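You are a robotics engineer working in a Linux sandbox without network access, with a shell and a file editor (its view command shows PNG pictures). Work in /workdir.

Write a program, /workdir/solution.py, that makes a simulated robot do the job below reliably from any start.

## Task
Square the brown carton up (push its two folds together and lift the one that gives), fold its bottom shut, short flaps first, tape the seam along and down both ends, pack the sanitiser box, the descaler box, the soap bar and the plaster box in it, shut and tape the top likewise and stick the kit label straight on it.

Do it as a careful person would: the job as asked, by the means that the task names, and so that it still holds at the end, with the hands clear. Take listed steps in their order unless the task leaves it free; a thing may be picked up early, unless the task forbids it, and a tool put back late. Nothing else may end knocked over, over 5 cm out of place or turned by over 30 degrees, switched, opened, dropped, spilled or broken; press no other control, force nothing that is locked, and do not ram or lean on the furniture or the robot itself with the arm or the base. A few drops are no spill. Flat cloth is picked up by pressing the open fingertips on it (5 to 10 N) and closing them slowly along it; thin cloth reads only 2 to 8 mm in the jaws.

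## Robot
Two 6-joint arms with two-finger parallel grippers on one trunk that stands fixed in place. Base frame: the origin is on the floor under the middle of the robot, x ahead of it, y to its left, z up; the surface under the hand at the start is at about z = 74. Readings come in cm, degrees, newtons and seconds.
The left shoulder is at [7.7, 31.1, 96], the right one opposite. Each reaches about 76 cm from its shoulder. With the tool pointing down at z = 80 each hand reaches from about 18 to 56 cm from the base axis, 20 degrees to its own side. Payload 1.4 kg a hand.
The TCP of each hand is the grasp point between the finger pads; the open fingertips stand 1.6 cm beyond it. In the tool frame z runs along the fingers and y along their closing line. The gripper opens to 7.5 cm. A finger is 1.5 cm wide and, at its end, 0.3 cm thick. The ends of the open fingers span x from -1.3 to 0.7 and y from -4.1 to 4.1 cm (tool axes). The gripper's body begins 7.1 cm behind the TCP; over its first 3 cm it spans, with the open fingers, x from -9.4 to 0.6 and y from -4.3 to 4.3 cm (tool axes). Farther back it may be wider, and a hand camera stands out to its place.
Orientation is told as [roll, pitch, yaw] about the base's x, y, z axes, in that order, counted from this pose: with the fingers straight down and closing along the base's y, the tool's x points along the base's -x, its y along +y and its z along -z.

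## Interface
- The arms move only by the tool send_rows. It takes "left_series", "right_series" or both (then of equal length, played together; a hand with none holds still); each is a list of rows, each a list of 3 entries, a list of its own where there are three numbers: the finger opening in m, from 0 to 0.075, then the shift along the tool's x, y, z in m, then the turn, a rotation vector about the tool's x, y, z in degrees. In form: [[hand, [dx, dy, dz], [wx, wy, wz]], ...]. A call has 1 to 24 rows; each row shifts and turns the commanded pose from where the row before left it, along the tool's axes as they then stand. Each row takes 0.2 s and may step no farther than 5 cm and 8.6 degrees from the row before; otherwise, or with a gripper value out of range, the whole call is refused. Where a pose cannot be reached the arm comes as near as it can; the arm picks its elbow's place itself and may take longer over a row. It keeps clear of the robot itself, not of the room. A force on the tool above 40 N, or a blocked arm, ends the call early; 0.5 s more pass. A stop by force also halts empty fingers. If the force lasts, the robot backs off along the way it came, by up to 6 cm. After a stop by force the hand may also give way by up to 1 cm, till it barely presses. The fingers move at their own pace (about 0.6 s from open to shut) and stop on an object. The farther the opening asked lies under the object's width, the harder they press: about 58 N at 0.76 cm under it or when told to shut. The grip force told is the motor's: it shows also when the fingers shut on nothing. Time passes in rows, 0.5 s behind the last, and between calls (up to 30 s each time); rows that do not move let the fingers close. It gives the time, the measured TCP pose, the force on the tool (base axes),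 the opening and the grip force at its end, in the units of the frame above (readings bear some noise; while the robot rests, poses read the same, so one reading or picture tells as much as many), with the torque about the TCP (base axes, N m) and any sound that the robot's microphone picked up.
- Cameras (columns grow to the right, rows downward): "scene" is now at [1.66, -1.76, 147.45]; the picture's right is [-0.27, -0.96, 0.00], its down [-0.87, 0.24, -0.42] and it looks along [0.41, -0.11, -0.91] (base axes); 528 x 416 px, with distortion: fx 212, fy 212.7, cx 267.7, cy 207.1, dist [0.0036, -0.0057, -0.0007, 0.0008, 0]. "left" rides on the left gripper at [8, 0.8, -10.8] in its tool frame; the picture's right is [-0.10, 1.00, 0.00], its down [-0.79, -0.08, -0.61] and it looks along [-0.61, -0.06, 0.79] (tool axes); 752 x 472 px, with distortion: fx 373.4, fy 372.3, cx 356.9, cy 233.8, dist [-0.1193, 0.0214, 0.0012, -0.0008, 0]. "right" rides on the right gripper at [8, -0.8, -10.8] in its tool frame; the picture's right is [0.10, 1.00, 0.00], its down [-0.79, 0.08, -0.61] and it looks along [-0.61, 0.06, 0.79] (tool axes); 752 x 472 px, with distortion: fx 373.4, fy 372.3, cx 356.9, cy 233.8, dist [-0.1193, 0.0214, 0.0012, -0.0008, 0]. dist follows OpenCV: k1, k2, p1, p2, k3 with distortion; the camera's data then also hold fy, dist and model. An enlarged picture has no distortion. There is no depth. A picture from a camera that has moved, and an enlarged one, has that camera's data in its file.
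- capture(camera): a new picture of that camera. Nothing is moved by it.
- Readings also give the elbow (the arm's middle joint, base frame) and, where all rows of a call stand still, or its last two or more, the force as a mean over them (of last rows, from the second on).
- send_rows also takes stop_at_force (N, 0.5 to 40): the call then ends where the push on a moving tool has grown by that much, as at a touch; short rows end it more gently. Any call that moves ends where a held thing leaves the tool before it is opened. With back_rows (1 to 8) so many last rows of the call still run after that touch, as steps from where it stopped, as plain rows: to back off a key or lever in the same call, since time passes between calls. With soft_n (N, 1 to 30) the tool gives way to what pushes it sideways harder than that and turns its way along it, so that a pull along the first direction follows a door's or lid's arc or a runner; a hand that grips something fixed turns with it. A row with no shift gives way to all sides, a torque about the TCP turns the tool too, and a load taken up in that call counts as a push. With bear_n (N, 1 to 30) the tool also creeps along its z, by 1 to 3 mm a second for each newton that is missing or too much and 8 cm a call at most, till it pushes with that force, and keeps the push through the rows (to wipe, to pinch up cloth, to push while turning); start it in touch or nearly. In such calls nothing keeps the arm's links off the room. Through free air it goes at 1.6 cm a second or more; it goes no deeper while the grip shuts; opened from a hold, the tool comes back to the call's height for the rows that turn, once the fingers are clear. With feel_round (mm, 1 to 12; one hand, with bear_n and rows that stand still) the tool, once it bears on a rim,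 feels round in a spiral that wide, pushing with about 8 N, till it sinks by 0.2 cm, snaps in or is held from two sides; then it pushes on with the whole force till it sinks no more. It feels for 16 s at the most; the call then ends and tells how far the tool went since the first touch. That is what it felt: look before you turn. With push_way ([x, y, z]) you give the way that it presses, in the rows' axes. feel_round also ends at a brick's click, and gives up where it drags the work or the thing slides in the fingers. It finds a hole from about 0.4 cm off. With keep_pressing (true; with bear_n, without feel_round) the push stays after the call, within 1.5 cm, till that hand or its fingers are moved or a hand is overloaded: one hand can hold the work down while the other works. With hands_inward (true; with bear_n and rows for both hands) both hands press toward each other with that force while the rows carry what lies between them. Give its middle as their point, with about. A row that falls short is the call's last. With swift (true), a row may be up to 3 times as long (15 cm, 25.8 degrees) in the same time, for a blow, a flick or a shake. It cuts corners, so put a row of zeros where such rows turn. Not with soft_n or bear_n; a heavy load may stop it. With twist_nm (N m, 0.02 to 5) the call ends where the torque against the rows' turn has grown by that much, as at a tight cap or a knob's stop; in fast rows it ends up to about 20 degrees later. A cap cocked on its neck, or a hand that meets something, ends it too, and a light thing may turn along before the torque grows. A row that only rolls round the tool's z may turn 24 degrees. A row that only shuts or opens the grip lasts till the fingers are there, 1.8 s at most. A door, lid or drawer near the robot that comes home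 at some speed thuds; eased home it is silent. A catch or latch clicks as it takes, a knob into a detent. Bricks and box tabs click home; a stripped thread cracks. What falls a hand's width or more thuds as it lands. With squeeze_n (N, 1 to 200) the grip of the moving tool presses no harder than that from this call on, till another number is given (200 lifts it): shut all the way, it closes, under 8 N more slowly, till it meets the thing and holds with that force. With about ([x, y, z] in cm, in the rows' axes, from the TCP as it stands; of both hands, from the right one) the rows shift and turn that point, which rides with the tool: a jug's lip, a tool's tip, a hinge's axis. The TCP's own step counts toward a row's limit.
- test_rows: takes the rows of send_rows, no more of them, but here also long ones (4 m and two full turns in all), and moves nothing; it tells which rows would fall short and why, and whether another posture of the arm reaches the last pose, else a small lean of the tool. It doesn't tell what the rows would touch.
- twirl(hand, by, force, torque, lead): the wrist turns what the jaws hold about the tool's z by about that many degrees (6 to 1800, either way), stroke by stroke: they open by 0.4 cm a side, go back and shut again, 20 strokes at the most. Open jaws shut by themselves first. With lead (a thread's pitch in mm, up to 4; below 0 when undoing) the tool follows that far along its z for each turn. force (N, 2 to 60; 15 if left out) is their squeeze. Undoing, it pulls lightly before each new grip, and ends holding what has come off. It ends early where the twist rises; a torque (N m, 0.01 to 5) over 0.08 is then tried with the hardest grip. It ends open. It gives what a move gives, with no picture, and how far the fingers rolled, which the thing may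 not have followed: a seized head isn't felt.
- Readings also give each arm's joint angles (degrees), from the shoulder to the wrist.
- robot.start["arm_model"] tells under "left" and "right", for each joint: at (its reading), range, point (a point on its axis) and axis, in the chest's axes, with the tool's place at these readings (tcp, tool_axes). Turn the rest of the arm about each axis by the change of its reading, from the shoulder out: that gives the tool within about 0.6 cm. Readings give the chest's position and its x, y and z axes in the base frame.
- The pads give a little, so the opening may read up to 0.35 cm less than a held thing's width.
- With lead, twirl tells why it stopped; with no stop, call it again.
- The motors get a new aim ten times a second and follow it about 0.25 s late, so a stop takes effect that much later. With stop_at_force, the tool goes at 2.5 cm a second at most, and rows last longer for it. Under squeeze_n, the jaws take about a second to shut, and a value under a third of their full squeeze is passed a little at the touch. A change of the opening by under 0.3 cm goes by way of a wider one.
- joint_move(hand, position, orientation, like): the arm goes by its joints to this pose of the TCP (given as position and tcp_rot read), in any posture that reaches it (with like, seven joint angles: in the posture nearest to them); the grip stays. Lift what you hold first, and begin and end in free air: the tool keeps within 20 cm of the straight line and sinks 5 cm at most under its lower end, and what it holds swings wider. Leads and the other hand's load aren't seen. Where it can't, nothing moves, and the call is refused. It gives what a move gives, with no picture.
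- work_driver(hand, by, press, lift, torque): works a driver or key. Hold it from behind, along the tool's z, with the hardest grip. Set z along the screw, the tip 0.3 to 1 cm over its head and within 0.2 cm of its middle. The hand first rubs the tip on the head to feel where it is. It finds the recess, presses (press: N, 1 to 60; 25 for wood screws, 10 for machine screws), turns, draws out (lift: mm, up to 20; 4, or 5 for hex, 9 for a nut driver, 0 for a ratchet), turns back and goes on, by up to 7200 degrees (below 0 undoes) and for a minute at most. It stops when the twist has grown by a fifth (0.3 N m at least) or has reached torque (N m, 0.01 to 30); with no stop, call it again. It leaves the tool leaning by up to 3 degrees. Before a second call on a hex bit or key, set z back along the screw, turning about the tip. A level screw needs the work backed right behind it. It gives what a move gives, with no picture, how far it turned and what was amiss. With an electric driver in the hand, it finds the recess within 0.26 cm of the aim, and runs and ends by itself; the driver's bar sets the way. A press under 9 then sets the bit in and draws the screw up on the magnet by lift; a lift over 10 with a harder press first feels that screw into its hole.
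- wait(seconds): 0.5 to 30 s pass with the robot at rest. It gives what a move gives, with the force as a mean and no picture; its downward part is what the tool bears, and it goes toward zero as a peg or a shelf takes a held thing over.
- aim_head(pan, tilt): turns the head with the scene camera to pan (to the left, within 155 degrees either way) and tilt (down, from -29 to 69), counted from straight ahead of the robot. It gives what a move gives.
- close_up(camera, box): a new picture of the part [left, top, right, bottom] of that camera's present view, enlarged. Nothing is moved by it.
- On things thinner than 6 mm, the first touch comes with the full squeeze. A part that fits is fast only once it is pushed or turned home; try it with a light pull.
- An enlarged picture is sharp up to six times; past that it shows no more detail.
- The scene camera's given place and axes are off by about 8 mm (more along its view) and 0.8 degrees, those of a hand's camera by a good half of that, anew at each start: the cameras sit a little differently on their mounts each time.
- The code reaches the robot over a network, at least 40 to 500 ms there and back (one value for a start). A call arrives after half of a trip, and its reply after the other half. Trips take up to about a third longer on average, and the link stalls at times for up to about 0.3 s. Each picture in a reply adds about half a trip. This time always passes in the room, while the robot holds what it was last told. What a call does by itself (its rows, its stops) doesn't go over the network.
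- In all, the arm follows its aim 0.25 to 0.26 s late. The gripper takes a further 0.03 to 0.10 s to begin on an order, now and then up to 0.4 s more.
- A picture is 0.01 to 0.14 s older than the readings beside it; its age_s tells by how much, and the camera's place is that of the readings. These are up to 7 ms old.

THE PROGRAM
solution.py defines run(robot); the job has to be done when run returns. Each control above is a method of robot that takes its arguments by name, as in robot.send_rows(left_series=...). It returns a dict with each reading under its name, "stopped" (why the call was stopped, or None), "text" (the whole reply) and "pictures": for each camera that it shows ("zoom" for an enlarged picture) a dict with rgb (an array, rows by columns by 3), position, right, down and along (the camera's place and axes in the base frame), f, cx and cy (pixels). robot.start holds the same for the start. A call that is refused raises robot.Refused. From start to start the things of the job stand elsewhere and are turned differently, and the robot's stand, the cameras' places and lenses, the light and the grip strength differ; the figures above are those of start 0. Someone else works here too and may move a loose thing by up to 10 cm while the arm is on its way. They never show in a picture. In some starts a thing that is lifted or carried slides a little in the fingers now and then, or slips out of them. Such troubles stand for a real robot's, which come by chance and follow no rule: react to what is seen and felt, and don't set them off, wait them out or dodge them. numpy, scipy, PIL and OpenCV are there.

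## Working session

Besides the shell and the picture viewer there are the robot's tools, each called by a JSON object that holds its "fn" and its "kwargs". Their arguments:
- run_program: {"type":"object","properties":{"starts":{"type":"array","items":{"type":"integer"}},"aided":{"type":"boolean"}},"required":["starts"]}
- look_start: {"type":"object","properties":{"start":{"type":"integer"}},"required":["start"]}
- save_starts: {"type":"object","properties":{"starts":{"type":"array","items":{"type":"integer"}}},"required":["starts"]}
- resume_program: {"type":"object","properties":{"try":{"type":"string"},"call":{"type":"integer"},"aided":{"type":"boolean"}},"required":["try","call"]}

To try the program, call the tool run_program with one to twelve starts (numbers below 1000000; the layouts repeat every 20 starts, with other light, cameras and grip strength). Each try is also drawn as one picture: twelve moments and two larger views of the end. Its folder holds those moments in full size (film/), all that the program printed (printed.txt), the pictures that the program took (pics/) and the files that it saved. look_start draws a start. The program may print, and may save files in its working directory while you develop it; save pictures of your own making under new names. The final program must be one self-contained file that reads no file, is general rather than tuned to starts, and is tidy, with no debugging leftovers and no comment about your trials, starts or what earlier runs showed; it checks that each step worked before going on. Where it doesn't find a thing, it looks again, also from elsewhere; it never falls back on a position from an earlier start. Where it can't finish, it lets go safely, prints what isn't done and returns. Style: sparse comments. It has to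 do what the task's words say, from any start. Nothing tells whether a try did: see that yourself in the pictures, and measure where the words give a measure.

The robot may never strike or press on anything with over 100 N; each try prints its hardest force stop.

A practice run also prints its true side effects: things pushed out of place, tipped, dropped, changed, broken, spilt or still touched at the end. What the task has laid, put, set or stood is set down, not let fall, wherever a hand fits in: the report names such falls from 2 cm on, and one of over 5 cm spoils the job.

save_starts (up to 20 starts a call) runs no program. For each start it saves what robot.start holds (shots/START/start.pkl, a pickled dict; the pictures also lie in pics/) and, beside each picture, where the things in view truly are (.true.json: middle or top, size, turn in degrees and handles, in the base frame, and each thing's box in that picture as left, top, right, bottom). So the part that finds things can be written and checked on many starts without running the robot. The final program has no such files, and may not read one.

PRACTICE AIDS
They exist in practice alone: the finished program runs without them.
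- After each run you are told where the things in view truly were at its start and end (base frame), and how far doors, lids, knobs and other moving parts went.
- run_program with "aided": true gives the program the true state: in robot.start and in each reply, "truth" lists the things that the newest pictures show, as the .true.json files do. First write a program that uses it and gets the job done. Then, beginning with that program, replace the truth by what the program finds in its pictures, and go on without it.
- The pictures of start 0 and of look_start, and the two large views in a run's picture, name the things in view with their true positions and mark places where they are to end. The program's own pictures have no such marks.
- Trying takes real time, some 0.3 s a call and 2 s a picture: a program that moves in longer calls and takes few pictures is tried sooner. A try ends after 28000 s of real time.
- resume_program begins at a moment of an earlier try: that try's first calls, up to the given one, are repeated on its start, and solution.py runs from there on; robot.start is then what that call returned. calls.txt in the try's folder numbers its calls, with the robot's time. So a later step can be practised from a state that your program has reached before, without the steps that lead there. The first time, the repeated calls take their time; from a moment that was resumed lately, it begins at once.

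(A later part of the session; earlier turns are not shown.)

```bash
cd /workdir; cat src/e_things.py
```

```text
# ---------------------------------------------------------------- the carton

NEAR, PORT, FAR, STARBOARD = range(4)
LYING, INVERTED, UPRIGHT, FACING, AVERTED = 'lying', 'inverted', 'upright', 'facing', 'averted'
ON_END = {FACING: -90, AVERTED: 90}
LONG, SHORT, FLAP = 10.17, 7.17, 7.15


class Carton(Place):
    """The carton about its middle: u along its long walls, corner the angle between two walls, and the
    flaps' angles (0 straight, 90 shut) at the end that is up or, when it lies, to the right of u."""

    def __init__(self, stance, values):
        super().__init__(values[:2], values[2])
        self.stance, self.values = stance, np.array(values, float)
        self.corner, self.flaps = values[3], self.values[4:]
        self.axes = self.R @ Rx(90 * (stance == LYING)) @ Ry(ON_END.get(stance, 0))
        height = {LYING: 0.3 + SHORT * sin(self.corner), INVERTED: 12.2, UPRIGHT: 5.25}.get(stance, LONG + 0.2)
        self.middle = self.o + height * Z
        self.rim = height + 5.05
        self.top = self.rim + 0.25

    def changed(self, place=None, corner=None, flaps=(), stance=None):
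        values = self.values.copy()
        if place:
            values[:3] = *place.o[:2], place.yaw
        if corner:
            values[3] = corner
        for side, angle in dict(flaps).items():
            values[4 + side] = angle
        return Carton(stance or self.stance, values)

    def panels(self):
        """Four walls and their flaps, each as a corner and its two sides."""
        s, t = LONG * X, SHORT * vec(cos(self.corner), sin(self.corner), 0)
        corners = [-s - t, t - s, s + t, s - t, -s - t]
        panels = []
        for side, angle in enumerate(self.flaps):
            first, run = corners[side], corners[side + 1] - corners[side]
            way, rim = unit(run), 4.7 + 0.35 * (side % 2)
            inward = vec(way[1], -way[0], 0)
            panels += [(first - 5.05 * Z, run, (5.05 + rim) * Z),
                       (first + 0.35 * way + rim * Z, run - 0.7 * way, FLAP * (inward * sin(angle) + Z * cos(angle)))]
            if self.stance in (LYING, INVERTED):
                panels.append((first + 0.35 * way - 5.05 * Z, run - 0.7 * way, (5.05 - rim - FLAP) * Z))
        panels = np.array(panels) @ self.axes.T
        panels[:, 0] += self.middle
        return panels

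    def solids(self, panels=None):
        panels = self.panels() if panels is None else panels
        normals = np.cross(panels[:, 1], panels[:, 2])
        normals *= 0.18 / np.linalg.norm(normals, axis=1, keepdims=True)
        faces = np.array([(1, 0, 0), (1, 1, 0), (1, 0, 1), (1, 1, 1)]) @ panels
        return np.concatenate([faces + normals[:, None], faces - normals[:, None]], axis=1)

    def blocks(self):
        return [Block(first + (a + b) / 2, frame(np.cross(a, b), a), vec(norm(a) / 2, norm(b) / 2, 0.2))
                for first, a, b in self.panels()]

    def seam(self, end):
        """The middle line of a strip over the upper (1) or lower (-1) end: its near tail, its length and its far
        tail, each as points and the way that they face."""
        tail, along = np.linspace(0.8, 3.2, 4)[:, None], np.linspace(-9, 9, 19)[:, None]
        near, far = ((side * 10.35 * X + end * (5.25 - tail) * Z, side * X) for side in (-1, 1))
        return [(self.middle + points @ self.axes.T, self.axes @ normal)
                for points, normal in (near, (along * X + end * 5.25 * Z, end * Z), far)]

    def lines(self, eye, panels):
        """Points on the panels' edges that show from the eye, each with its piece of the edge."""
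        t = (np.arange(7) + 0.5) / 7
        mix = np.array([(1, a, b) for a, b in zip(np.r_[t, 0 * t, 0 * t + 1], np.r_[0 * t + 1, t, t])])
        points = (mix @ panels).reshape(-1, 3)
        ways = panels[:, [1] * 7 + [2] * 14].reshape(-1, 3) / 7
        rays = (eye - points) / np.linalg.norm(eye - points, axis=1, keepdims=True)
        dual = np.linalg.inv(np.stack([panels[:, 1], panels[:, 2], np.cross(panels[:, 1], panels[:, 2])], axis=1))
        start, slope = (points - panels[:, :1]) @ dual, rays @ dual
        reach = -start[..., 2] / (slope[..., 2] + 1e-12)
        hit = start[..., :2] + reach[..., None] * slope[..., :2]
        shown = ~((reach > 0.45) & (abs(hit - 0.5) < 0.5).all(axis=2)).any(axis=0)
        return points[shown], ways[shown]


class CartonFit:
    """Fits the carton's outline and edges to one picture."""

    STEPS = vec(0.7, 0.7, 3, 3, 8, 8, 8, 8)

    def __init__(self, view):
        self.view = view
        self.card, self.tape = view.tint(CARD), view.tint(TAPE)
        self.evidence = (2 * self.card + self.tape - 1) * view.clear
        self.strength = view.edges()

    def score(self, carton):
        panels = carton.panels()
        strength, length = self.strength(*carton.lines(self.view.eye, panels))
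        outline = self.view.total(self.evidence, carton.solids(panels)) / self.view.scale(carton.middle) ** 2
        return outline + 0.8 * (strength - 0.3) @ length

    def polish(self, carton, free, rounds=2):
        def made(x):
            values = carton.values.copy()
            values[free] = x
            return Carton(carton.stance, values)
        return made(climb(lambda x: self.score(made(x)), carton.values[free], self.STEPS[free], rounds))

    def search(self, guess, yaws):
        """The guess at each of these yaws, laid over the largest patch of card."""
        z = guess.middle[2]
        return [Carton(guess.stance, self.view.centred(lambda pose: Carton(guess.stance, pose).solids(),
                                                       np.r_[0, 0, yaw, guess.values[3:]], pixels, z))
                for _, pixels in self.view.blobs(self.card, z, 3.5)[:1] for yaw in yaws]

    def fit(self, guess, flaps=(), corners=(), yaws=()):
        """The best fit; flaps tells for each flap that may have moved the range of its angle."""
        flaps = dict(flaps)
        guesses = [guess.changed(corner=corner) for corner in corners] or [guess]
        guesses += [found for one in guesses for found in self.search(one, yaws)]
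        best = max((self.polish(one, [0, 1, 2], 1) for one in sorted(guesses, key=self.score)[-3:]), key=self.score)
        free = [0, 1, 2] + ([3] if best.corner > 10 else []) + [4 + side for side in flaps]
        for _ in range(2):
            for side, (low, high) in flaps.items():
                best = max((best.changed(flaps={side: angle}) for angle in np.arange(low, high + 1, 5)), key=self.score)
            best = self.polish(best, free)
        return best

    def taped(self, carton, points):
        """At which points of its middle line the carton is of a deeper colour than it is to both sides."""
        left, middle, right = (self.view.sample(self.view.saturation, points + b * carton.v) for b in (-5.2, 0, 5.2))
        return (middle > 0.575 * (left + right)) & (middle > 0.25)

    def tape_score(self, carton):
        """How far the strip on the bottom shows where this stance has it."""
        return sum((2 * self.taped(carton, points) - 1).sum()
                   for points, normal in carton.seam(1 if carton.stance == INVERTED else -1)
                   if normal @ (self.view.eye - points[0]) > 0)

    def match(self, carton):
        """How much of the fitted outline is card, and how much of the card round it is in that outline."""
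        brown, solids = np.maximum(self.card, self.tape), carton.solids()
        inside = self.view.total(self.card * self.view.clear, solids)
        around = self.view.total(self.card * self.view.clear, [carton.middle + 1.25 * (s - carton.middle) for s in solids]
                                 + list(solids))
        return min(self.view.share(brown, solids), inside / max(1, around))


# ---------------------------------------------------------------- the other things

GOODS = {'sanitiser box': (GREEN, vec(8.2, 4.6, 3.6)), 'descaler box': (RED, vec(7.8, 4.4, 3.0)),
         'soap bar': (ORANGE, vec(7.5, 4.6, 2.6)), 'plaster box': (BLUE, vec(7.0, 4.2, 2.8))}
CIRCLE = np.array([(cos(a), sin(a), 0) for a in range(0, 360, 15)])
GUN_HANDLE = cuboid(vec(0.1, 0, 0), np.eye(3), vec(6.2, 1.1, 1.5))
GUN_ROLL = np.vstack([vec(12.7, 2.6, w) + 5.4 * CIRCLE for w in (-2.4, 2.4)])
GUN_ROLLER = vec(23.3, -3.2, 0)
GUN_HEIGHT = 2.9
LABEL = np.array([(a, b, 0) for a in (-4.5, 4.5) for b in (-3, 3)], float)
LABEL_HEIGHT = 7.5
BOARD = 0.8


class Good(Place):
    """One of the goods, lying with its length along u at some height over the table."""

    def __init__(self, name, origin, yaw, floor):
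        super().__init__(origin, yaw)
        self.name, self.floor, self.size = name, floor, GOODS[name][1]
        self.middle = self(0, 0, floor + self.size[2] / 2)
        self.shape = Block(self.middle, self.R, self.size / 2)


def fit_outline(view, mask, solids_of, starts, core_of=None):
    """The x, y and yaw at which solids best hold a mask and their core is best filled by it."""
    inside, outside = mask * view.clear, (1 - mask) * view.clear

    def score(pose):
        return view.total(inside, solids_of(pose)) - view.total(outside, (core_of or solids_of)(pose))
    return climb(score, max(starts, key=score), (0.5, 0.5, 4), 3)


def find_flat(view):
    """The flat carton; the slots between its flaps tell which way round it lies."""
    fit = CartonFit(view)
    carton = fit.fit(Carton(LYING, (0, 0, 0, 3.5, 0, 0, 0, 0)), yaws=range(0, 180, 10))

    def slots(one):
        lines = np.array([[one(a, side * b, 1.1) for side in (-1, 1) for b in range(6, 12)]
                          for a in np.arange(-3.8, -1.9, 0.1)])
        return view.sample(view.light, lines).mean(axis=1).min()
    carton = fit.polish(min(carton, carton.changed(Place(carton.o, wrap(carton.yaw + 180))), key=slots), [0, 1, 2])
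    return carton if fit.match(carton) > 0.85 else None


def find_gun(view):
    """The place of the gun's handle, with u toward its roller."""
    z, red, tape = TABLE + GUN_HEIGHT, view.tint(RED), view.tint(TAPE)

    def solids(pose):
        return [vec(*pose[:2], z) + part @ Rz(pose[2]).T for part in (GUN_HANDLE, GUN_ROLL)]
    for area, pixels in view.blobs(tape, z, 1.5)[:3]:
        if area > 30:
            roll = view.lift(np.argwhere(view.patch(pixels)).mean(axis=0)[::-1], z)
            starts = [np.r_[(roll - Rz(yaw) @ GUN_ROLL.mean(axis=0))[:2], yaw] for yaw in range(0, 360, 5)]
            pose = fit_outline(view, np.maximum(red, tape), solids, starts)
            handle = solids(pose)[:1]
            if (view.share(np.maximum(red, tape), solids(pose)) > 0.8 and view.share(red, handle) > 0.6
                    and view.total(red, handle) > 12 * view.scale(roll) ** 2):
                return Place(pose, wrap(pose[2]))
    return None


def find_good(view, name, floor):
    colour, size = GOODS[name]
    z = TABLE + floor + size[2]

    def box(pose):
        return [cuboid(*Good(name, pose, pose[2], floor).shape)]

    def lid(pose):
        return [box(pose)[0][1::2]]
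    best = (0.8, None)
    for area, pixels in view.blobs(view.tint(colour), z, 2.6):
        mask = view.patch(pixels) * view.clear
        if 8 < area < 70 and (mask * (view.saturation < 0.2) * (view.value > GREY)).sum() > 0.06 * mask.sum():
            starts = [view.centred(box, vec(0, 0, yaw), np.argwhere(mask)[:, ::-1], z) for yaw in range(0, 180, 15)]
            pose = fit_outline(view, mask, box, starts, lid)
            match = min(view.share(mask, lid(pose)), view.total(mask, box(pose)) / mask.sum())
            best = max(best, (match, Good(name, pose, pose[2], floor)), key=lambda pair: pair[0])
    return best[1]


def find_label(view):
    """The place of the label, with u from its free end into its slate blue feeder, against which three edges show."""
    z, slate = TABLE + LABEL_HEIGHT, view.tint(SLATE) * (view.value < 0.45)
    sides = [([(a, 3 * side, 0) for a in np.linspace(-1.5, 4, 12)], side * Y) for side in (-1, 1)]
    sides.append(([(4.5, b, 0) for b in np.linspace(-2.5, 2.5, 12)], X))

    def across(image, pose, offset):
        points = np.array([np.array(points) + offset * out for points, out in sides])
        return view.sample(image, vec(*pose[:2], z) + points @ Rz(pose[2]).T)

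    def contrast(pose, width=0.2):
        return (across(view.light, pose, -width) - across(view.light, pose, width)).mean()
    for area, pixels in view.blobs(slate, z, 0.8, 0.8):
        paper = np.argwhere(view.patch(pixels) * (view.value > 0.55))[:, ::-1]
        if 30 < area < 260 and len(paper):
            middle = view.lift(paper.mean(axis=0), z)
            starts = [np.r_[(middle - back * Rz(yaw) @ X)[:2], yaw] for yaw in range(-180, 180, 10) for back in (0, 1, 2)]
            pose = climb(contrast, max(starts, key=lambda pose: contrast(pose, 0.8)), (0.4, 0.4, 4), 3)
            if across(slate, pose, 0.8).mean(axis=1).min() > 0.5 and across(view.value, pose, -0.4).mean(axis=1).min() > 0.55:
                return Place(pose, wrap(pose[2]))
    return None


def find_step(view, places, half):
    """Of these places, the one along whose v the table's plane most clearly turns brighter toward u."""
    across = np.linspace(-half, half, 40)[:, None]

    def contrast(place):
        near, far = (place(a, 0) + across * place.v for a in (-0.7, 0.7))
        seen = view.sample(view.clear, near) * view.sample(view.clear, far)
        return np.mean(seen * np.clip(view.sample(view.light, far) - view.sample(view.light, near), -0.2, 0.2))
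    best = max(places, key=contrast)
    return best if contrast(best) > 0.06 else None


def find_edge(view, carton):
    """The table's front edge; the robot's own stand hides one that is very near."""
    places = [Place((x, carton.o[1]), yaw) for x in np.arange(20, carton.o[0] - 7, 0.5) for yaw in range(-6, 7, 2)]
    return (places and find_step(view, places, 30)) or Place((19, 0), 0)


def find_wall(view, gun):
    """The foot of the wall to the right of the gun; where none shows, one is taken to be near."""
    places = [Place((60, y), yaw) for y in gun.o[1] - np.arange(14, 45, 0.5) for yaw in range(-96, -83, 2)]
    return find_step(view, places, 14) or Place((60, gun.o[1] - 25), -90)


def find_leaflet(view):
    """The middle of the foot of the leaflet that stands on the table, found by its drawings of cartons."""
    drawings = [view.lift(pixels, TABLE) for area, pixels in view.blobs(view.tint((27, 14, 0.3, 2, 9)), TABLE, 1, 1.2)
                if 12 < area < 130]
    if len(drawings) < 2:
        return None
    lowest = sorted(drawings, key=lambda points: points[:, 0].min())[:2]
    x, y = lowest[0][:, 0].min(), 0.93 * np.mean([points[:, 1].mean() for points in lowest])
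    places = [Place((x - back, y), yaw) for back in np.arange(-3, 9, 0.5) for yaw in range(-30, 31, 2)]
    return find_step(view, places, 16) or Place((x - 4, y), 0)


FINGERTIP = np.array([(x, y * thick, z) for z, thick, back in ((1.3, 0.3, -0.5), (-1.4, 0.65, -3.0))
                      for x in (0.6, back) for y in (-1, 1)])


def find_fingertip(view, p, R, within):
    """The pixel at which the TCP of a shut hand shows, or None; both edges of its dark grey tip must stand out."""
    scale, apex = view.scale(p), view.project(p + 1.3 * R[:, 2])
    finger = view.cover([p + FINGERTIP @ R.T])
    rim = np.ones((int(0.6 * scale) | 1,) * 2, np.uint8)
    offsets = np.dstack(np.indices(finger.shape)[::-1]) - apex
    near = np.linalg.norm(offsets, axis=2) < 2 * scale
    outside, inside = (cv2.dilate(finger, rim) - finger) * near, (finger - cv2.erode(finger, rim)) * near
    left, top, width, height = cv2.boundingRect(outside)
    way = offsets[inside > 0].mean(axis=0)
    side = offsets @ vec(-way[1], way[0]) > 0
    tone = np.minimum(view.light, np.log(0.55)) + np.clip(2 * view.saturation - 0.3, 0, 0.5)
    score = 1.0
    for half in side, ~side:
        kernel = sum(sign * (part * half) / (part * half).sum() for sign, part in ((1.0, outside), (-1.0, inside)))
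        contrast = cv2.matchTemplate(tone.astype(np.float32),
                                     kernel[top:top + height, left:left + width].astype(np.float32), cv2.TM_CCORR)
        score = score * np.sqrt(np.maximum(contrast, 0))
    rows, columns = np.indices(score.shape)
    score[np.hypot(rows - top, columns - left) > within * scale] = 0
    _, best, _, at = cv2.minMaxLoc(score)
    return view.project(p + 0.15 * R[:, 2]) + at - (left, top) if best > 0.2 else None
```

```bash
cd /workdir; cat src/f_watch.py src/k_job.py
```

```text
# ---------------------------------------------------------------- looking

class Watcher(Mover):
    """The robot with its cameras and what it has last seen."""

    PARK = {name: Way(vec(26, 47 * side, 102), Rz(30 * side) @ Ry(-15) @ DOWN) for name, side in ((LEFT, 1), (RIGHT, -1))}
    PLATE = cuboid(vec(0, 0, 86), np.eye(3), vec(16.5, 31, 3.5))
    HAND_EYE, HAND_GAZE = vec(8, 0, -10.8), frame(vec(-0.61, 0, 0.79), X)
    REGIONS = [(vec(46, -14, TABLE), vec(28, 56, 0)), (vec(42, 16, TABLE), vec(24, 32, 4)),
               (vec(50, -52, TABLE), vec(26, 40, 0))]
    POSTURES = [(-20, 35, 100, 60, 45, 95), (0, 0, 100, 65, 70, 5), (25, -5, 100, 65, 70, -20), (55, 40, 60, 30, 55, 45),
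                (45, 55, 70, 5, 55, 50), (55, 45, 80, 10, 50, -15), (50, -5, 155, -30, 70, -95), (15, 35, 80, 50, 55, -30),
                (-5, 30, 85, 70, 70, -70)]
    MOUNT_SPREAD, ZERO_SPREAD = vec(0.6, 0.6, 0.9, 0.7, 0.7, 0.7), vec(0.5, 0.45, 0.45, 1.8, 1.8, 1.8)

    def __init__(self, robot):
        super().__init__(robot)
        self.mount, self.white, self.whole = np.zeros(6), 255.0, None
        self.carton = self.gun = self.label = self.edge = None
        self.goods, self.board = {}, []
        self.match = 1.0

    def park(self, *names):
        for name in names or HANDS:
            if norm(self.hands[name].goal.p - self.PARK[name].p) > 0.5:
                self.travel(name, self.PARK[name], step=4)

    def look(self, centre, half):
        """An enlarged picture from the head, with the robot itself blanked out."""
        box = self.whole.box(cuboid(centre, np.eye(3), half * np.ones(3)))
        view = View(self.call('close_up', camera='scene', box=box)['pictures']['zoom'], self.mount, self.white)
        view.hide([self.PLATE])
        for name, hand in self.hands.items():
            shoulder, elbow = hand.arm.chain(hand.q)[0][:2]
            view.hide(balls=self.balls(name, hand.q, hand.opening) + vec(0, 0, 0, 1.1))
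            view.hide(balls=np.c_[np.linspace(shoulder, elbow, 6), np.full(6, 5.5)])
        return view

    def glance(self, name, target):
        """A picture from a hand's camera, taken from above a point."""
        eye = vec(np.clip(target[0] - 6, 28, 42), target[1], TABLE + 34)
        axes = [frame(target - eye, X) @ Rz(roll) @ self.HAND_GAZE.T for roll in range(0, 360, 30)]
        ways = [Way(eye - R @ self.HAND_EYE, R, grip=7.5) for R in axes]
        self.travel(name, self.choose(name, ways, lambda way: [way]), hold=2)
        height, width = self.robot.start['pictures'][name]['rgb'].shape[:2]
        picture = self.call('close_up', camera=name, box=[0, 0, width, height])['pictures']['zoom']
        self.park(name)
        return View(picture, white=white_of(picture['rgb']))

    def sweep(self):
        """Pictures of the whole table, first from the head and then from the hands."""
        self.park()
        for region in self.REGIONS:
            yield self.look(*region)
        for name, x, y in (LEFT, 30, 5), (LEFT, 50, 10), (LEFT, 36, 32), (RIGHT, 42, -20), (RIGHT, 42, -52):
            yield self.glance(name, vec(x, y, TABLE))

    def seek(self, what, find, half, last=None, views=()):
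        """Finds a thing where it last was or else anywhere on the table, and then looks at it closely."""
        found = find(self.look(last.o + 3 * Z, half)) if last else None
        if found and norm(found.o - last.o) < 3:
            return found
        for view in itertools.chain(views, self.sweep()):
            found = find(view)
            if found:
                return find(self.look(found.o + 3 * Z, half)) or found
        raise Trouble(f'the {what} was not found')

    def calibrate(self):
        """Corrects the head camera's pose and the joints' zeros until the fingertips show where the arms have them."""
        seen, errors = [], np.zeros(18)
        spread = np.r_[self.MOUNT_SPREAD, self.ZERO_SPREAD, self.ZERO_SPREAD]

        def arms(values):
            return {LEFT: Arm(LEFT, values[6:12]), RIGHT: Arm(RIGHT, values[12:])}

        def misses(values):
            true = arms(values)
            found = [(view.remount(values[:6]).project(true[name].pose(q + true[name].offsets)[0]) - pixel) / scale
                     for view, pixel, scale, name, q in seen]
            return np.r_[np.ravel(found) / 0.25, 0.5 * values / spread]
        self.things['unseen'] = [Block(vec(50, 0, TABLE), np.eye(3), vec(50, 100, 8))]
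        for name, hand in self.hands.items():
            for q in self.POSTURES:
                self.travel(name, Way(*hand.arm.pose(vec(*q)), grip=0), step=4, hold=2)
                view, arm = self.look(hand.fingertip, vec(6, 6, 0)), arms(errors)[name]
                pixel = find_fingertip(view, *arm.pose(hand.q + arm.offsets), 3.5)
                if pixel is not None:
                    seen.append((view, pixel, view.scale(hand.p), name, hand.q))
                    errors = optimize.least_squares(misses, np.zeros(18), loss='soft_l1').x
                    self.mount = errors[:6]
            self.park(name)
        del self.things['unseen']
        fit = optimize.least_squares(misses, errors, loss='cauchy')
        if (np.hypot(*fit.fun[:-18].reshape(-1, 2).T) < 2).sum() < 10:
            raise Trouble('the fingertips were not found in the pictures')
        self.mount = fit.x[:6]
        self.left.arm, self.right.arm = arms(fit.x).values()

    def survey(self):
        self.move(**{name: hand.swing(self.PARK[name]) for name, hand in self.hands.items()})
        self.call('aim_head', pan=-12, tilt=60)
        picture = self.call('capture', camera='scene')['pictures']['scene']
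        self.white = white_of(picture['rgb'])
        self.whole = View(picture)
        if not self.left.arm.offsets.any():
            self.calibrate()
        self.whole.remount(self.mount)
        table, left, right = (self.look(*region) for region in self.REGIONS)
        self.see_flat([table])
        self.see_gun([right, table])
        self.see_label([left, table])
        self.board = [self.see_good(name, BOARD, [left, table]) for name in GOODS]
        self.edge = find_edge(table, self.carton)
        self.things['wall'] = [find_wall(right, self.gun).block((0, 30), (-80, 80), (0, 120))]
        table.hide([cuboid(block.centre, block.R, block.half + 1.5) for key in ('carton', 'gun', *GOODS)
                    for block in self.things[key]])
        leaflet = find_leaflet(table)
        if leaflet:
            axes = leaflet.R @ Ry(22)
            self.things['leaflet'] = [Block(leaflet.o + axes @ vec(5, 0, 15), axes, vec(5, 22.5, 16))]

    def keep(self, carton):
        self.carton, self.things['carton'] = carton, carton.blocks()
        return carton

    def see_flat(self, views=()):
        self.match = 0.95
        return self.keep(self.seek('flat carton', find_flat, vec(21, 21, 0), self.carton, views))

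    def see_carton(self, *guesses, flaps=(), corners=(), by_tape=False):
        """Fits the carton anew, as whichever of the guesses suits it best."""
        guesses = guesses or [self.carton]
        for half, turns in (19, (0,)), (32, range(-80, 100, 20)):
            fit = CartonFit(self.look(guesses[0].middle, vec(half, half, 6)))
            carton = max((fit.fit(guess, flaps, corners, guess.yaw + vec(*turns)) for guess in guesses),
                         key=lambda one: fit.score(one) + (by_tape and 10 * fit.tape_score(one)))
            self.match = fit.match(carton)
            if self.match > 0.86:
                return self.keep(carton) if half < 20 else self.refit(carton, flaps)
            self.park()
        raise Trouble('the carton does not look as it should')

    def refit(self, carton, flaps=()):
        return self.keep(CartonFit(self.look(carton.middle, vec(19, 19, 6))).fit(carton, flaps))

    def confirm_carton(self):
        """Just before a touch: the carton must still be where it was seen."""
        fit = CartonFit(self.look(self.carton.middle, vec(21, 21, 6)))
        if fit.match(self.carton) < self.match - 0.07:
            now = fit.fit(self.carton, yaws=[self.carton.yaw])
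            if norm(now.o - self.carton.o) > 1.2 or abs(now.yaw - self.carton.yaw) > 6:
                raise Trouble('the carton has been moved')

    def confirm(self, what, find, place, half):
        """Just before a grasp: a thing that shows must not be elsewhere than it was."""
        now = find(self.look(place.o + 3 * Z, half + vec(8, 8, 0)))
        if now and norm(now.o - place.o) > 1.5:
            raise Trouble(f'the {what} has been moved')

    def keep_gun(self, gun):
        self.gun = gun
        self.things['gun'] = [gun.block((-6.2, 7), (-1.5, 1.5), (-9, 4.6)), gun.block((7, 18.2), (-3, 8), (-9, 5.8)),
                              gun.block((18, 24.6), (-4.6, 1), (-9, 5.4))]
        return gun

    def see_gun(self, views=()):
        return self.keep_gun(self.seek('tape gun', find_gun, vec(20, 20, 0), self.gun, views))

    def see_label(self, views=()):
        self.label = self.seek('label', find_label, vec(12, 12, 5), self.label, views)
        self.things['feeder'] = [self.label.block((-2.2, 9.8), (-6, 6), (-9, LABEL_HEIGHT))]
        return self.label

    def keep_good(self, good):
        self.goods[good.name], self.things[good.name] = good, [good.shape]
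        return good

    def see_good(self, name, floor, views=()):
        return self.keep_good(self.seek(name, lambda view: find_good(view, name, floor), vec(9, 9, 0),
                                        self.goods.get(name), views))


class Worker(Watcher):
    """Tries steps again, with the hands brought clear in between."""

    def __init__(self, robot):
        super().__init__(robot)
        self.rescue = None

    def insist(self, step, *arguments, tries=3):
        self.left.most_lead = self.right.most_lead = Hand.MOST_LEAD
        for attempt in range(1, tries + 1):
            try:
                return step(*arguments)
            except Trouble as trouble:
                print(f"{step.__name__.replace('_', ' ')}, try {attempt}: {trouble}")
                self.back_off()
        raise Trouble(f"'{step.__name__.replace('_', ' ')}' failed {tries} times")

    def back_off(self):
        """Sets down what is carried, lets go and parks, as far as each of these can be done."""
        rescue, self.rescue = self.rescue, None
        for action, *arguments in ((self.relax,), (rescue or self.relax,), (self.withdraw, LEFT), (self.withdraw, RIGHT),
                                   (self.park, LEFT), (self.park, RIGHT)):
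            with contextlib.suppress(Trouble):
                action(*arguments)

    def relax(self):
        self.move(step=1.5, **{name: Way(hand.p, hand.R, 0 * Z if hand.goal.force[2] < 0 else hand.goal.force * Z)
                               for name, hand in self.hands.items()})

    def withdraw(self, name):
        hand = self.hands[name]
        self.loads[name] = self.loads[name][:0]
        if self.clearance(name, [hand.q], hand.opening, ('arm', 'stand')).min() < 4:
            self.set_grip(name, min(7.5, hand.opening + 1.5))
            self.move(step=1.5, **{name: Way(hand.p - 6 * hand.R[:, 2] + 2 * Z)})

    def go(self, name, ways, **options):
        self.move(**{name: ways}, **options)


# ---------------------------------------------------------------- the job

def plan(job):
    """The parts of the job in their order, each with its steps."""
    shut = [(job.start_near_flap,), (job.shut_short_flaps,), (job.bend_long_flap, LEFT), (job.bend_long_flap, RIGHT)]
    return ([('find the things', [(job.survey,), (job.choose_spot,)]),
             ('square the carton up', [(job.crack,), (job.open_up,), (job.stand,), (job.true_up,)]),
             ('fold the bottom shut', shut), ('tape the bottom', [(job.tape,)]),
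             ('turn the carton over', [(job.turn_over,), (job.splay,)])]
            + [(f'pack the {name}', [(job.pack, name)]) for name in GOODS]
            + [('fold the top shut', shut), ('tape the top', [(job.tape,)]),
               ('stick the label on', [(job.stick_label,)]), ('put the tape gun back', [(job.return_gun,)])])


def run(robot):
    job = Packer(robot)
    parts = plan(job)
    try:
        while parts:
            for step in parts[0][1]:
                job.insist(*step)
            del parts[0]
        print('The carton is packed, taped and labelled.')
    except Trouble as trouble:
        with contextlib.suppress(Trouble):
            job.insist(job.return_gun, tries=1)
            del parts[-1]
        print(f"Stopped: {trouble}. Not done: {', '.join(words for words, _ in parts)}.")
```

```bash
cd /workdir; cat src/g_tube.py
```

```text
# ---------------------------------------------------------------- from the flat carton to a standing tube

def left_fold(tube):
    return Place(tube(-10 - SHORT * cos(tube.corner), 0), tube.yaw)


def thin(toward, angle):
    """Tool axes that lean over the flat side of the fingers."""
    return lean(toward, angle, Rz(90) @ toward)


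class Squarer(Worker):
    """Squares the flat carton up and stands it on its top end."""

    FLAT = Place((46, -19), -92)
    BARE = ('table', 'carton', 'arm')

    def __init__(self, robot):
        super().__init__(robot)
        self.spot = None

    def room(self, points, skip=()):
        """How near points come to the things, the board under the goods included."""
        board = [good.block((-6.3, 6.3), (-4.5, 4.5), (-9, BOARD)) for good in self.board]
        points = np.reshape(points, (-1, 3))
        return min(gaps(np.c_[points, np.zeros(len(points))], board).min(), self.gap(points, skip))

    def inside(self, points):
        """How far the outermost of these points lies behind the table's front edge."""
        return self.edge.local(points)[..., 0].min()

    def grip_card(self, *names):
        self.move(hold=3, squeeze_n=200, **{name: self.hands[name].goal._replace(grip=0) for name in names})
        self.call('wait', seconds=0.5)
        if not all(0.1 < self.hands[name].opening < 0.6 for name in names):
            raise Trouble('a flap is not in the jaws as it should be')

    def postures(self, flat):
        """For each touch on a carton that lay like this, the tool's freest axes and how free they are."""
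        at = left_fold(flat)
        out = (at(16, -2) - self.left.arm.base) * vec(1, 1, 0)
        touches = [(LEFT, [(16.5, -10.2, 0.3), (16, -13.3, 2.2)],
                    [thin(Rz(turn) @ at.v, angle) for turn in (-20, -30) for angle in (50, 44, 39)]),
                   (RIGHT, [(22, -12, 0)], [thin(at.v, angle) for angle in (38, 30)]),
                   (LEFT, [(16, -2, 1)], [lean(out, angle, -out) for angle in (30, 38, 44)]),
                   (RIGHT, [(35.5, -4, 0)], [thin(-at.u, angle) for angle in (20, 10)]),
                   (RIGHT, [(20, -4, 13)], [thin(-at.u, angle) for angle in (18, 28)])]
        for name, spots, options in touches:
            yield max(((min(8, self.ease(name, [tip(at(*spot), R) for spot in spots], self.BARE)), R) for R in options),
                      key=lambda pair: pair[0])

    def flat_ease(self, flat, least=-10):
        """How freely a flat carton that lay here could be opened."""
        at = left_fold(flat)
        ease = min(8, 5 * self.inside([at(22, -14.5), at(36.5, -4)]),
                   4 * self.room(flat.outline((-17.3, 17.3), (-12.2, 12.2)), self.BARE) + 3)
        postures = self.postures(flat)
        for _ in range(5):
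            if ease > least:
                ease = min(ease, next(postures)[0])
        return ease

    def best_flat(self):
        best = (-np.inf, None)
        places = [Place((x, y), yaw) for x in range(36, 53) for y in range(-36, -7, 2) for yaw in range(-115, -69, 5)]
        for cost, place in sorted(((0.12 * norm(place.o - self.FLAT.o) + 0.06 * abs(place.yaw - self.FLAT.yaw), place)
                                   for place in places), key=lambda pair: pair[0]):
            if 8 - cost > best[0]:
                worth = self.flat_ease(self.carton.changed(place), best[0] + cost) - cost
                best = max(best, (worth, place), key=lambda pair: pair[0])
        return self.carton.changed(best[1])

    def lay_out(self):
        """Slides the flat carton to where both hands can work on it."""
        self.park()
        self.see_flat()
        goal = None
        for stroke in range(6):
            ease = self.flat_ease(self.carton) if abs(wrap(self.carton.yaw - self.FLAT.yaw)) < 26 else -np.inf
            if ease > 4:
                return
            goal = goal or self.best_flat()
            if ease > min(5, self.flat_ease(goal) - 3) - stroke:
                return
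            self.slide(goal)
            self.see_flat()
        raise Trouble('the flat carton does not slide into place')

    def slide(self, goal):
        """One stroke toward a place, with two fingertips pressed on the flat carton."""
        flat, skip = self.carton, self.BARE

        def path(bulge):
            return [Place(place.o + bulge * sin(180 * t), place.yaw) for t in np.linspace(0, 1, 13)
                    for place in [flat.toward(goal, t)]]

        def free(bulge):
            gap = [min(self.room(place.outline((-17.3, 17.3), (-12.2, 12.2)), skip), self.inside(place.o) - 8, 2)
                   for place in path(bulge)]
            return min(gap[2:-1]) + np.mean(gap) - 0.03 * norm(bulge)
        places = path(max((vec(x, y, 0) for x in range(-12, 7, 3) for y in range(-9, 10, 3)), key=free))
        places = [place for place in places if abs(place.yaw - flat.yaw) < 58]
        middle = places[len(places) // 2]

        def ways(name, spot, angle, press=0.0):
            toward = middle(*spot) - self.hands[name].arm.base
            R = lean(vec(*toward[:2], 0) + 25 * self.hands[name].arm.side * Y, angle, -X)
            points = [place(*spot, 0.9) for place in places]
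            drags = [0.45 * press * unit(b - a + 1e-9) for a, b in zip(points, points[1:])]
            return [tip(point, R, drag - press * Z, 0) for point, drag in zip(points, [ZERO] + drags)]

        def worth(name, spot, angle):
            track = ways(name, spot, angle)
            return (min(10, self.ease(name, track[::3] + track[-1:], skip), 3 * self.inside([w.p for w in track]) - 3)
                    - 0.08 * angle - 0.25 * norm(middle(*spot) - middle.o + 8 * self.hands[name].arm.side * Y))
        spots = [(a, b) for a in (-14, -10, -6, 2, 6, 10, 14) for b in (-9, -4, 0, 4, 9)]
        best = {name: {spot: max((worth(name, spot, angle), angle) for angle in (20, 30, 42)) for spot in spots}
                for name in HANDS}
        pairs = [(a, b) for a in spots for b in spots if (middle(*a) - middle(*b))[1] > 11
                 and all((place(*a) - place(*b))[1] > 8 for place in places)]
        pair = max(pairs, key=lambda pair: min(best[LEFT][pair[0]][0], best[RIGHT][pair[1]][0])
                   + 0.2 * (best[LEFT][pair[0]][0] + best[RIGHT][pair[1]][0]))
        tracks = {name: ways(name, spot, best[name][spot][1], 7) for name, spot in zip(HANDS, pair)}
        for name, track in tracks.items():
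            self.travel(name, Way(track[0].p + 3 * Z, track[0].R, grip=0))
        self.confirm_carton()
        self.move(step=1, hold=1, **{name: [Way(track[0].p), track[0]] for name, track in tracks.items()})
        self.move(step=1.2, hold=2, **{name: track[1:] for name, track in tracks.items()})
        self.move(step=1.5, **{name: [Way(hand.p), Way(hand.p + 5 * Z)] for name, hand in self.hands.items()})
        self.keep(flat.changed(places[-1]))
        self.park()

    def crack(self):
        """Bends the upper long flap of the bottom end up, so that a finger can pin the one below it."""
        self.lay_out()
        at = left_fold(self.carton)
        _, prying, holding, _, _ = (R for _, R in self.postures(self.carton))
        push, upright = unit(at(16, -2) - at(22, -12)), thin(at.v, 0)

        def hold(force):
            return tip(at(16, -2, 1.5), holding, -11 * Z - force * push)

        def finger(b, z, R, force=ZERO):
            return tip(at(22, b, z), R, force, 0)

        def lifting(angle):
            along, up = np.interp(angle, (0, 35, 65), (5, 3, 2)), np.interp(angle, (0, 13, 80), (0, 3.5, 7))
            force = along * (push * cos(angle) - Z * sin(angle)) + up * (push * sin(angle) + Z * cos(angle))
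            return finger(-5 - 6.8 * cos(angle), 0.4 + 6.8 * sin(angle), prying, force)
        self.travel(LEFT, tip(at(16, -2, 4), holding, grip=0))
        self.travel(RIGHT, finger(-13.9, 1.5, upright), hold=2)
        self.settle(*HANDS)
        self.confirm_carton()
        self.touch(RIGHT, finger(-13.9, -1, upright))
        table = at.local(self.right.fingertip)[2]
        self.move(left=tip(at(16, -2, 1.7), holding), step=1)
        self.move(left=[hold(0), hold(3)], step=0.7)
        for above in 0.3, 0.5:
            self.move(right=[finger(-13.7, table + above, upright), finger(-12.3, table + above, upright, 3 * push)],
                      step=0.5, hold=1)
            edge = at.local(self.right.fingertip)[1]
            if edge > -13.1:
                break
        if not -13.3 < edge < -11.3:
            raise Trouble("the fingertip has not found the flap's edge")
        self.move(right=finger(edge + 0.4, table + 0.1, prying, 5 * push), step=1)
        self.move(right=[lifting(angle) for angle in (6, 13, 20, 28, 36, 44)], step=0.7)
        self.call('wait', seconds=3)
        self.move(right=finger(-12.5, 3.6, prying), step=1)
        self.move(left=[tip(at(16, -2, 1.5), holding), tip(at(10, 0, 8), holding)],
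                  right=finger(-14, 8, thin(at.v, 15)), step=2)
        self.park()
        if self.see_carton(self.carton.changed(flaps={PORT: -25}), flaps={PORT: (-60, 0)}).flaps[PORT] > -14:
            raise Trouble('the flap did not come up')

    def open_up(self):
        """Pins the lower layer, pushes the right fold toward the left one and lifts it."""
        self.park()
        seeing = {'flaps': {PORT: (-60, 0)}, 'corners': (3.5, 25, 50, 70, 90)}
        carton = self.see_carton(**seeing)
        if carton.corner > 45:
            return
        at = left_fold(carton)
        wedge, _, _, low, high = (R for _, R in self.postures(carton))
        push = unit(at(16.5, -9) - at(34, -4))

        def pin(force=ZERO):
            return tip(at(16.5, -10.2, 0.3), wedge, force - 12 * Z)

        def lifting(angle, effort=1.0):
            up, along = push * sin(angle) + Z * cos(angle), push * cos(angle) - Z * sin(angle)
            force = np.interp(angle, (0, 45, 90), (5, 4, 1)) * along + np.interp(angle, (0, 25, 135), (1, 3, 4)) * up
            point = at(20 + 14 * cos(angle) + np.interp(angle, (0, 60), (0, 0.4)), -4,
                       0.35 + 14 * sin(angle) - np.interp(angle, (0, 15, 90), (0.5, 1, 1.5)))
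            R = low if angle < 20 else thin(-at.u, 12) if angle < 70 else high
            return tip(point, R, effort * force, 0)
        if carton.corner < 12:
            first = [tip(at(35.5, -4, 4), low, grip=0), tip(at(35.5, -4, 0.1), low), tip(at(34, -4, 0.1), low, 5 * push)]
        else:
            start = lifting(carton.corner, 0)
            first = [start._replace(p=start.p + 3 * at.u + 2 * Z), start._replace(p=start.p + at.u), start]
        self.travel(LEFT, tip(at(14, -13.3, 8), wedge, grip=0))
        self.travel(RIGHT, first[0])
        self.move(left=tip(at(16, -13.3, 2.2), wedge), right=first[0])
        self.settle(*HANDS)
        self.confirm_carton()
        self.move(left=[tip(at(16.5, -10.2, 1), wedge), pin(10 * Z)], right=first[1], step=1)
        self.move(left=pin(), step=1)
        self.move(left=pin(-3 * push), right=first[2], step=0.5)
        self.move(right=[lifting(angle) for angle in (10, 25, 45, 65, 85, 97) if angle > carton.corner], step=0.8)
        self.call('wait', seconds=3)
        self.move(right=[lifting(angle, 0) for angle in (90, 75, 60, 45)], step=1)
        self.move(left=[tip(at(16.5, -10.2, 0.6), wedge), tip(at(16, -14, 4), wedge)], step=1)
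        self.keep(carton.changed(Place(at(10 + SHORT * cos(62), 0), at.yaw), 62))
        self.park()
        if self.see_carton(**seeing).corner < 45:
            raise Trouble('the carton has not opened')

    def choose_spot(self):
        """Where the carton will stand: in good reach of both hands, with room round it."""
        def worth(spot):
            skip = ('carton', 'gun', 'stand')
            free = min(self.room(spot.outline((-12, 12), (-9, 9)), skip) - 1,
                       self.gap(spot.outline((-14, 4), (-9, 15), 5), skip),
                       self.gap(spot.outline((0, 20), (-4, 4), 8), skip),
                       self.inside(spot(-7.5, 0)))
            return 3 * min(free, 1.5) - 0.3 * norm(spot.o - vec(43, -18, TABLE))
        spots = [Place((x, y), np.interp(y, (-26, -17), (-31, -24))) for x in range(38, 49) for y in range(-27, -14)]
        self.spot = max(spots, key=worth)

    def stand(self):
        """Takes the tube by its bent flap and stands it, bottom end up, on the spot."""
        self.park()
        standing = self.carton.changed(self.spot, stance=INVERTED)
        guesses = [self.carton, standing if self.carton.stance == LYING else self.carton.changed(stance=LYING)]
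        tube = self.see_carton(*guesses, flaps={PORT: (-60, 0)})
        if tube.stance == INVERTED:
            return
        out = Z * cos(tube.flaps[PORT]) - Y * sin(tube.flaps[PORT])
        standing = tube.changed(self.spot, stance=INVERTED)
        corners = (tube.solids().reshape(-1, 3) - tube.middle) @ tube.axes

        def poses(lift):
            between = []
            for t in np.linspace(0, 1, 9):
                place = tube.toward(standing, t)
                R = place.R @ Rx(90 - 90 * t)
                between.append((place(0, 0, lift - (corners @ R[2]).min()), R))
            return [(tube.middle, tube.axes)] + between + [(standing.middle, standing.axes)]
        path = max(map(poses, (2, 4, 6, 9)),
                   key=lambda path: min(1.5, self.room([p + corners @ R.T for p, R in path[2:-2]], ('carton',))))

        def ways(slant, shift):
            pinch = shift * X + SHORT * vec(cos(tube.corner), sin(tube.corner), 0) + 5.05 * Z + 4.6 * out
            axes = frame(X * sin(slant) - out * cos(slant), -X)
            held = [Way(p + R @ pinch, R @ axes, grip=0) for p, R in path]
            clear = [Way(p + R @ (pinch + 3.5 * out - 5 * axes[:, 2]), R @ axes, grip=4) for p, R in (path[0], path[-1])]
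            return clear[:1] + held + clear[1:]
        name, *grasp = max(itertools.product(HANDS, (60, 50, 40, 30, 20, 0), (-3, -6.5)),
                           key=lambda option: self.ease(option[0], ways(*option[1:]), ('carton', 'arm')))
        before, first, *carried, last, after = ways(*grasp)
        self.travel(name, before)
        self.confirm_carton()
        self.go(name, first._replace(grip=4), step=1.5, hold=2)
        self.settle(name)
        self.grip_card(name)
        self.go(name, carried, step=2, hold=2)
        self.settle(name)
        self.go(name, raised(last, -0.4), step=0.7, hold=2)
        self.set_grip(name, 4)
        self.go(name, after, step=1.5)
        self.keep(standing)
        self.park()
        if self.see_carton(standing, tube, flaps={PORT: (-60, 0)}).stance != INVERTED:
            raise Trouble('the tube does not stand')
```

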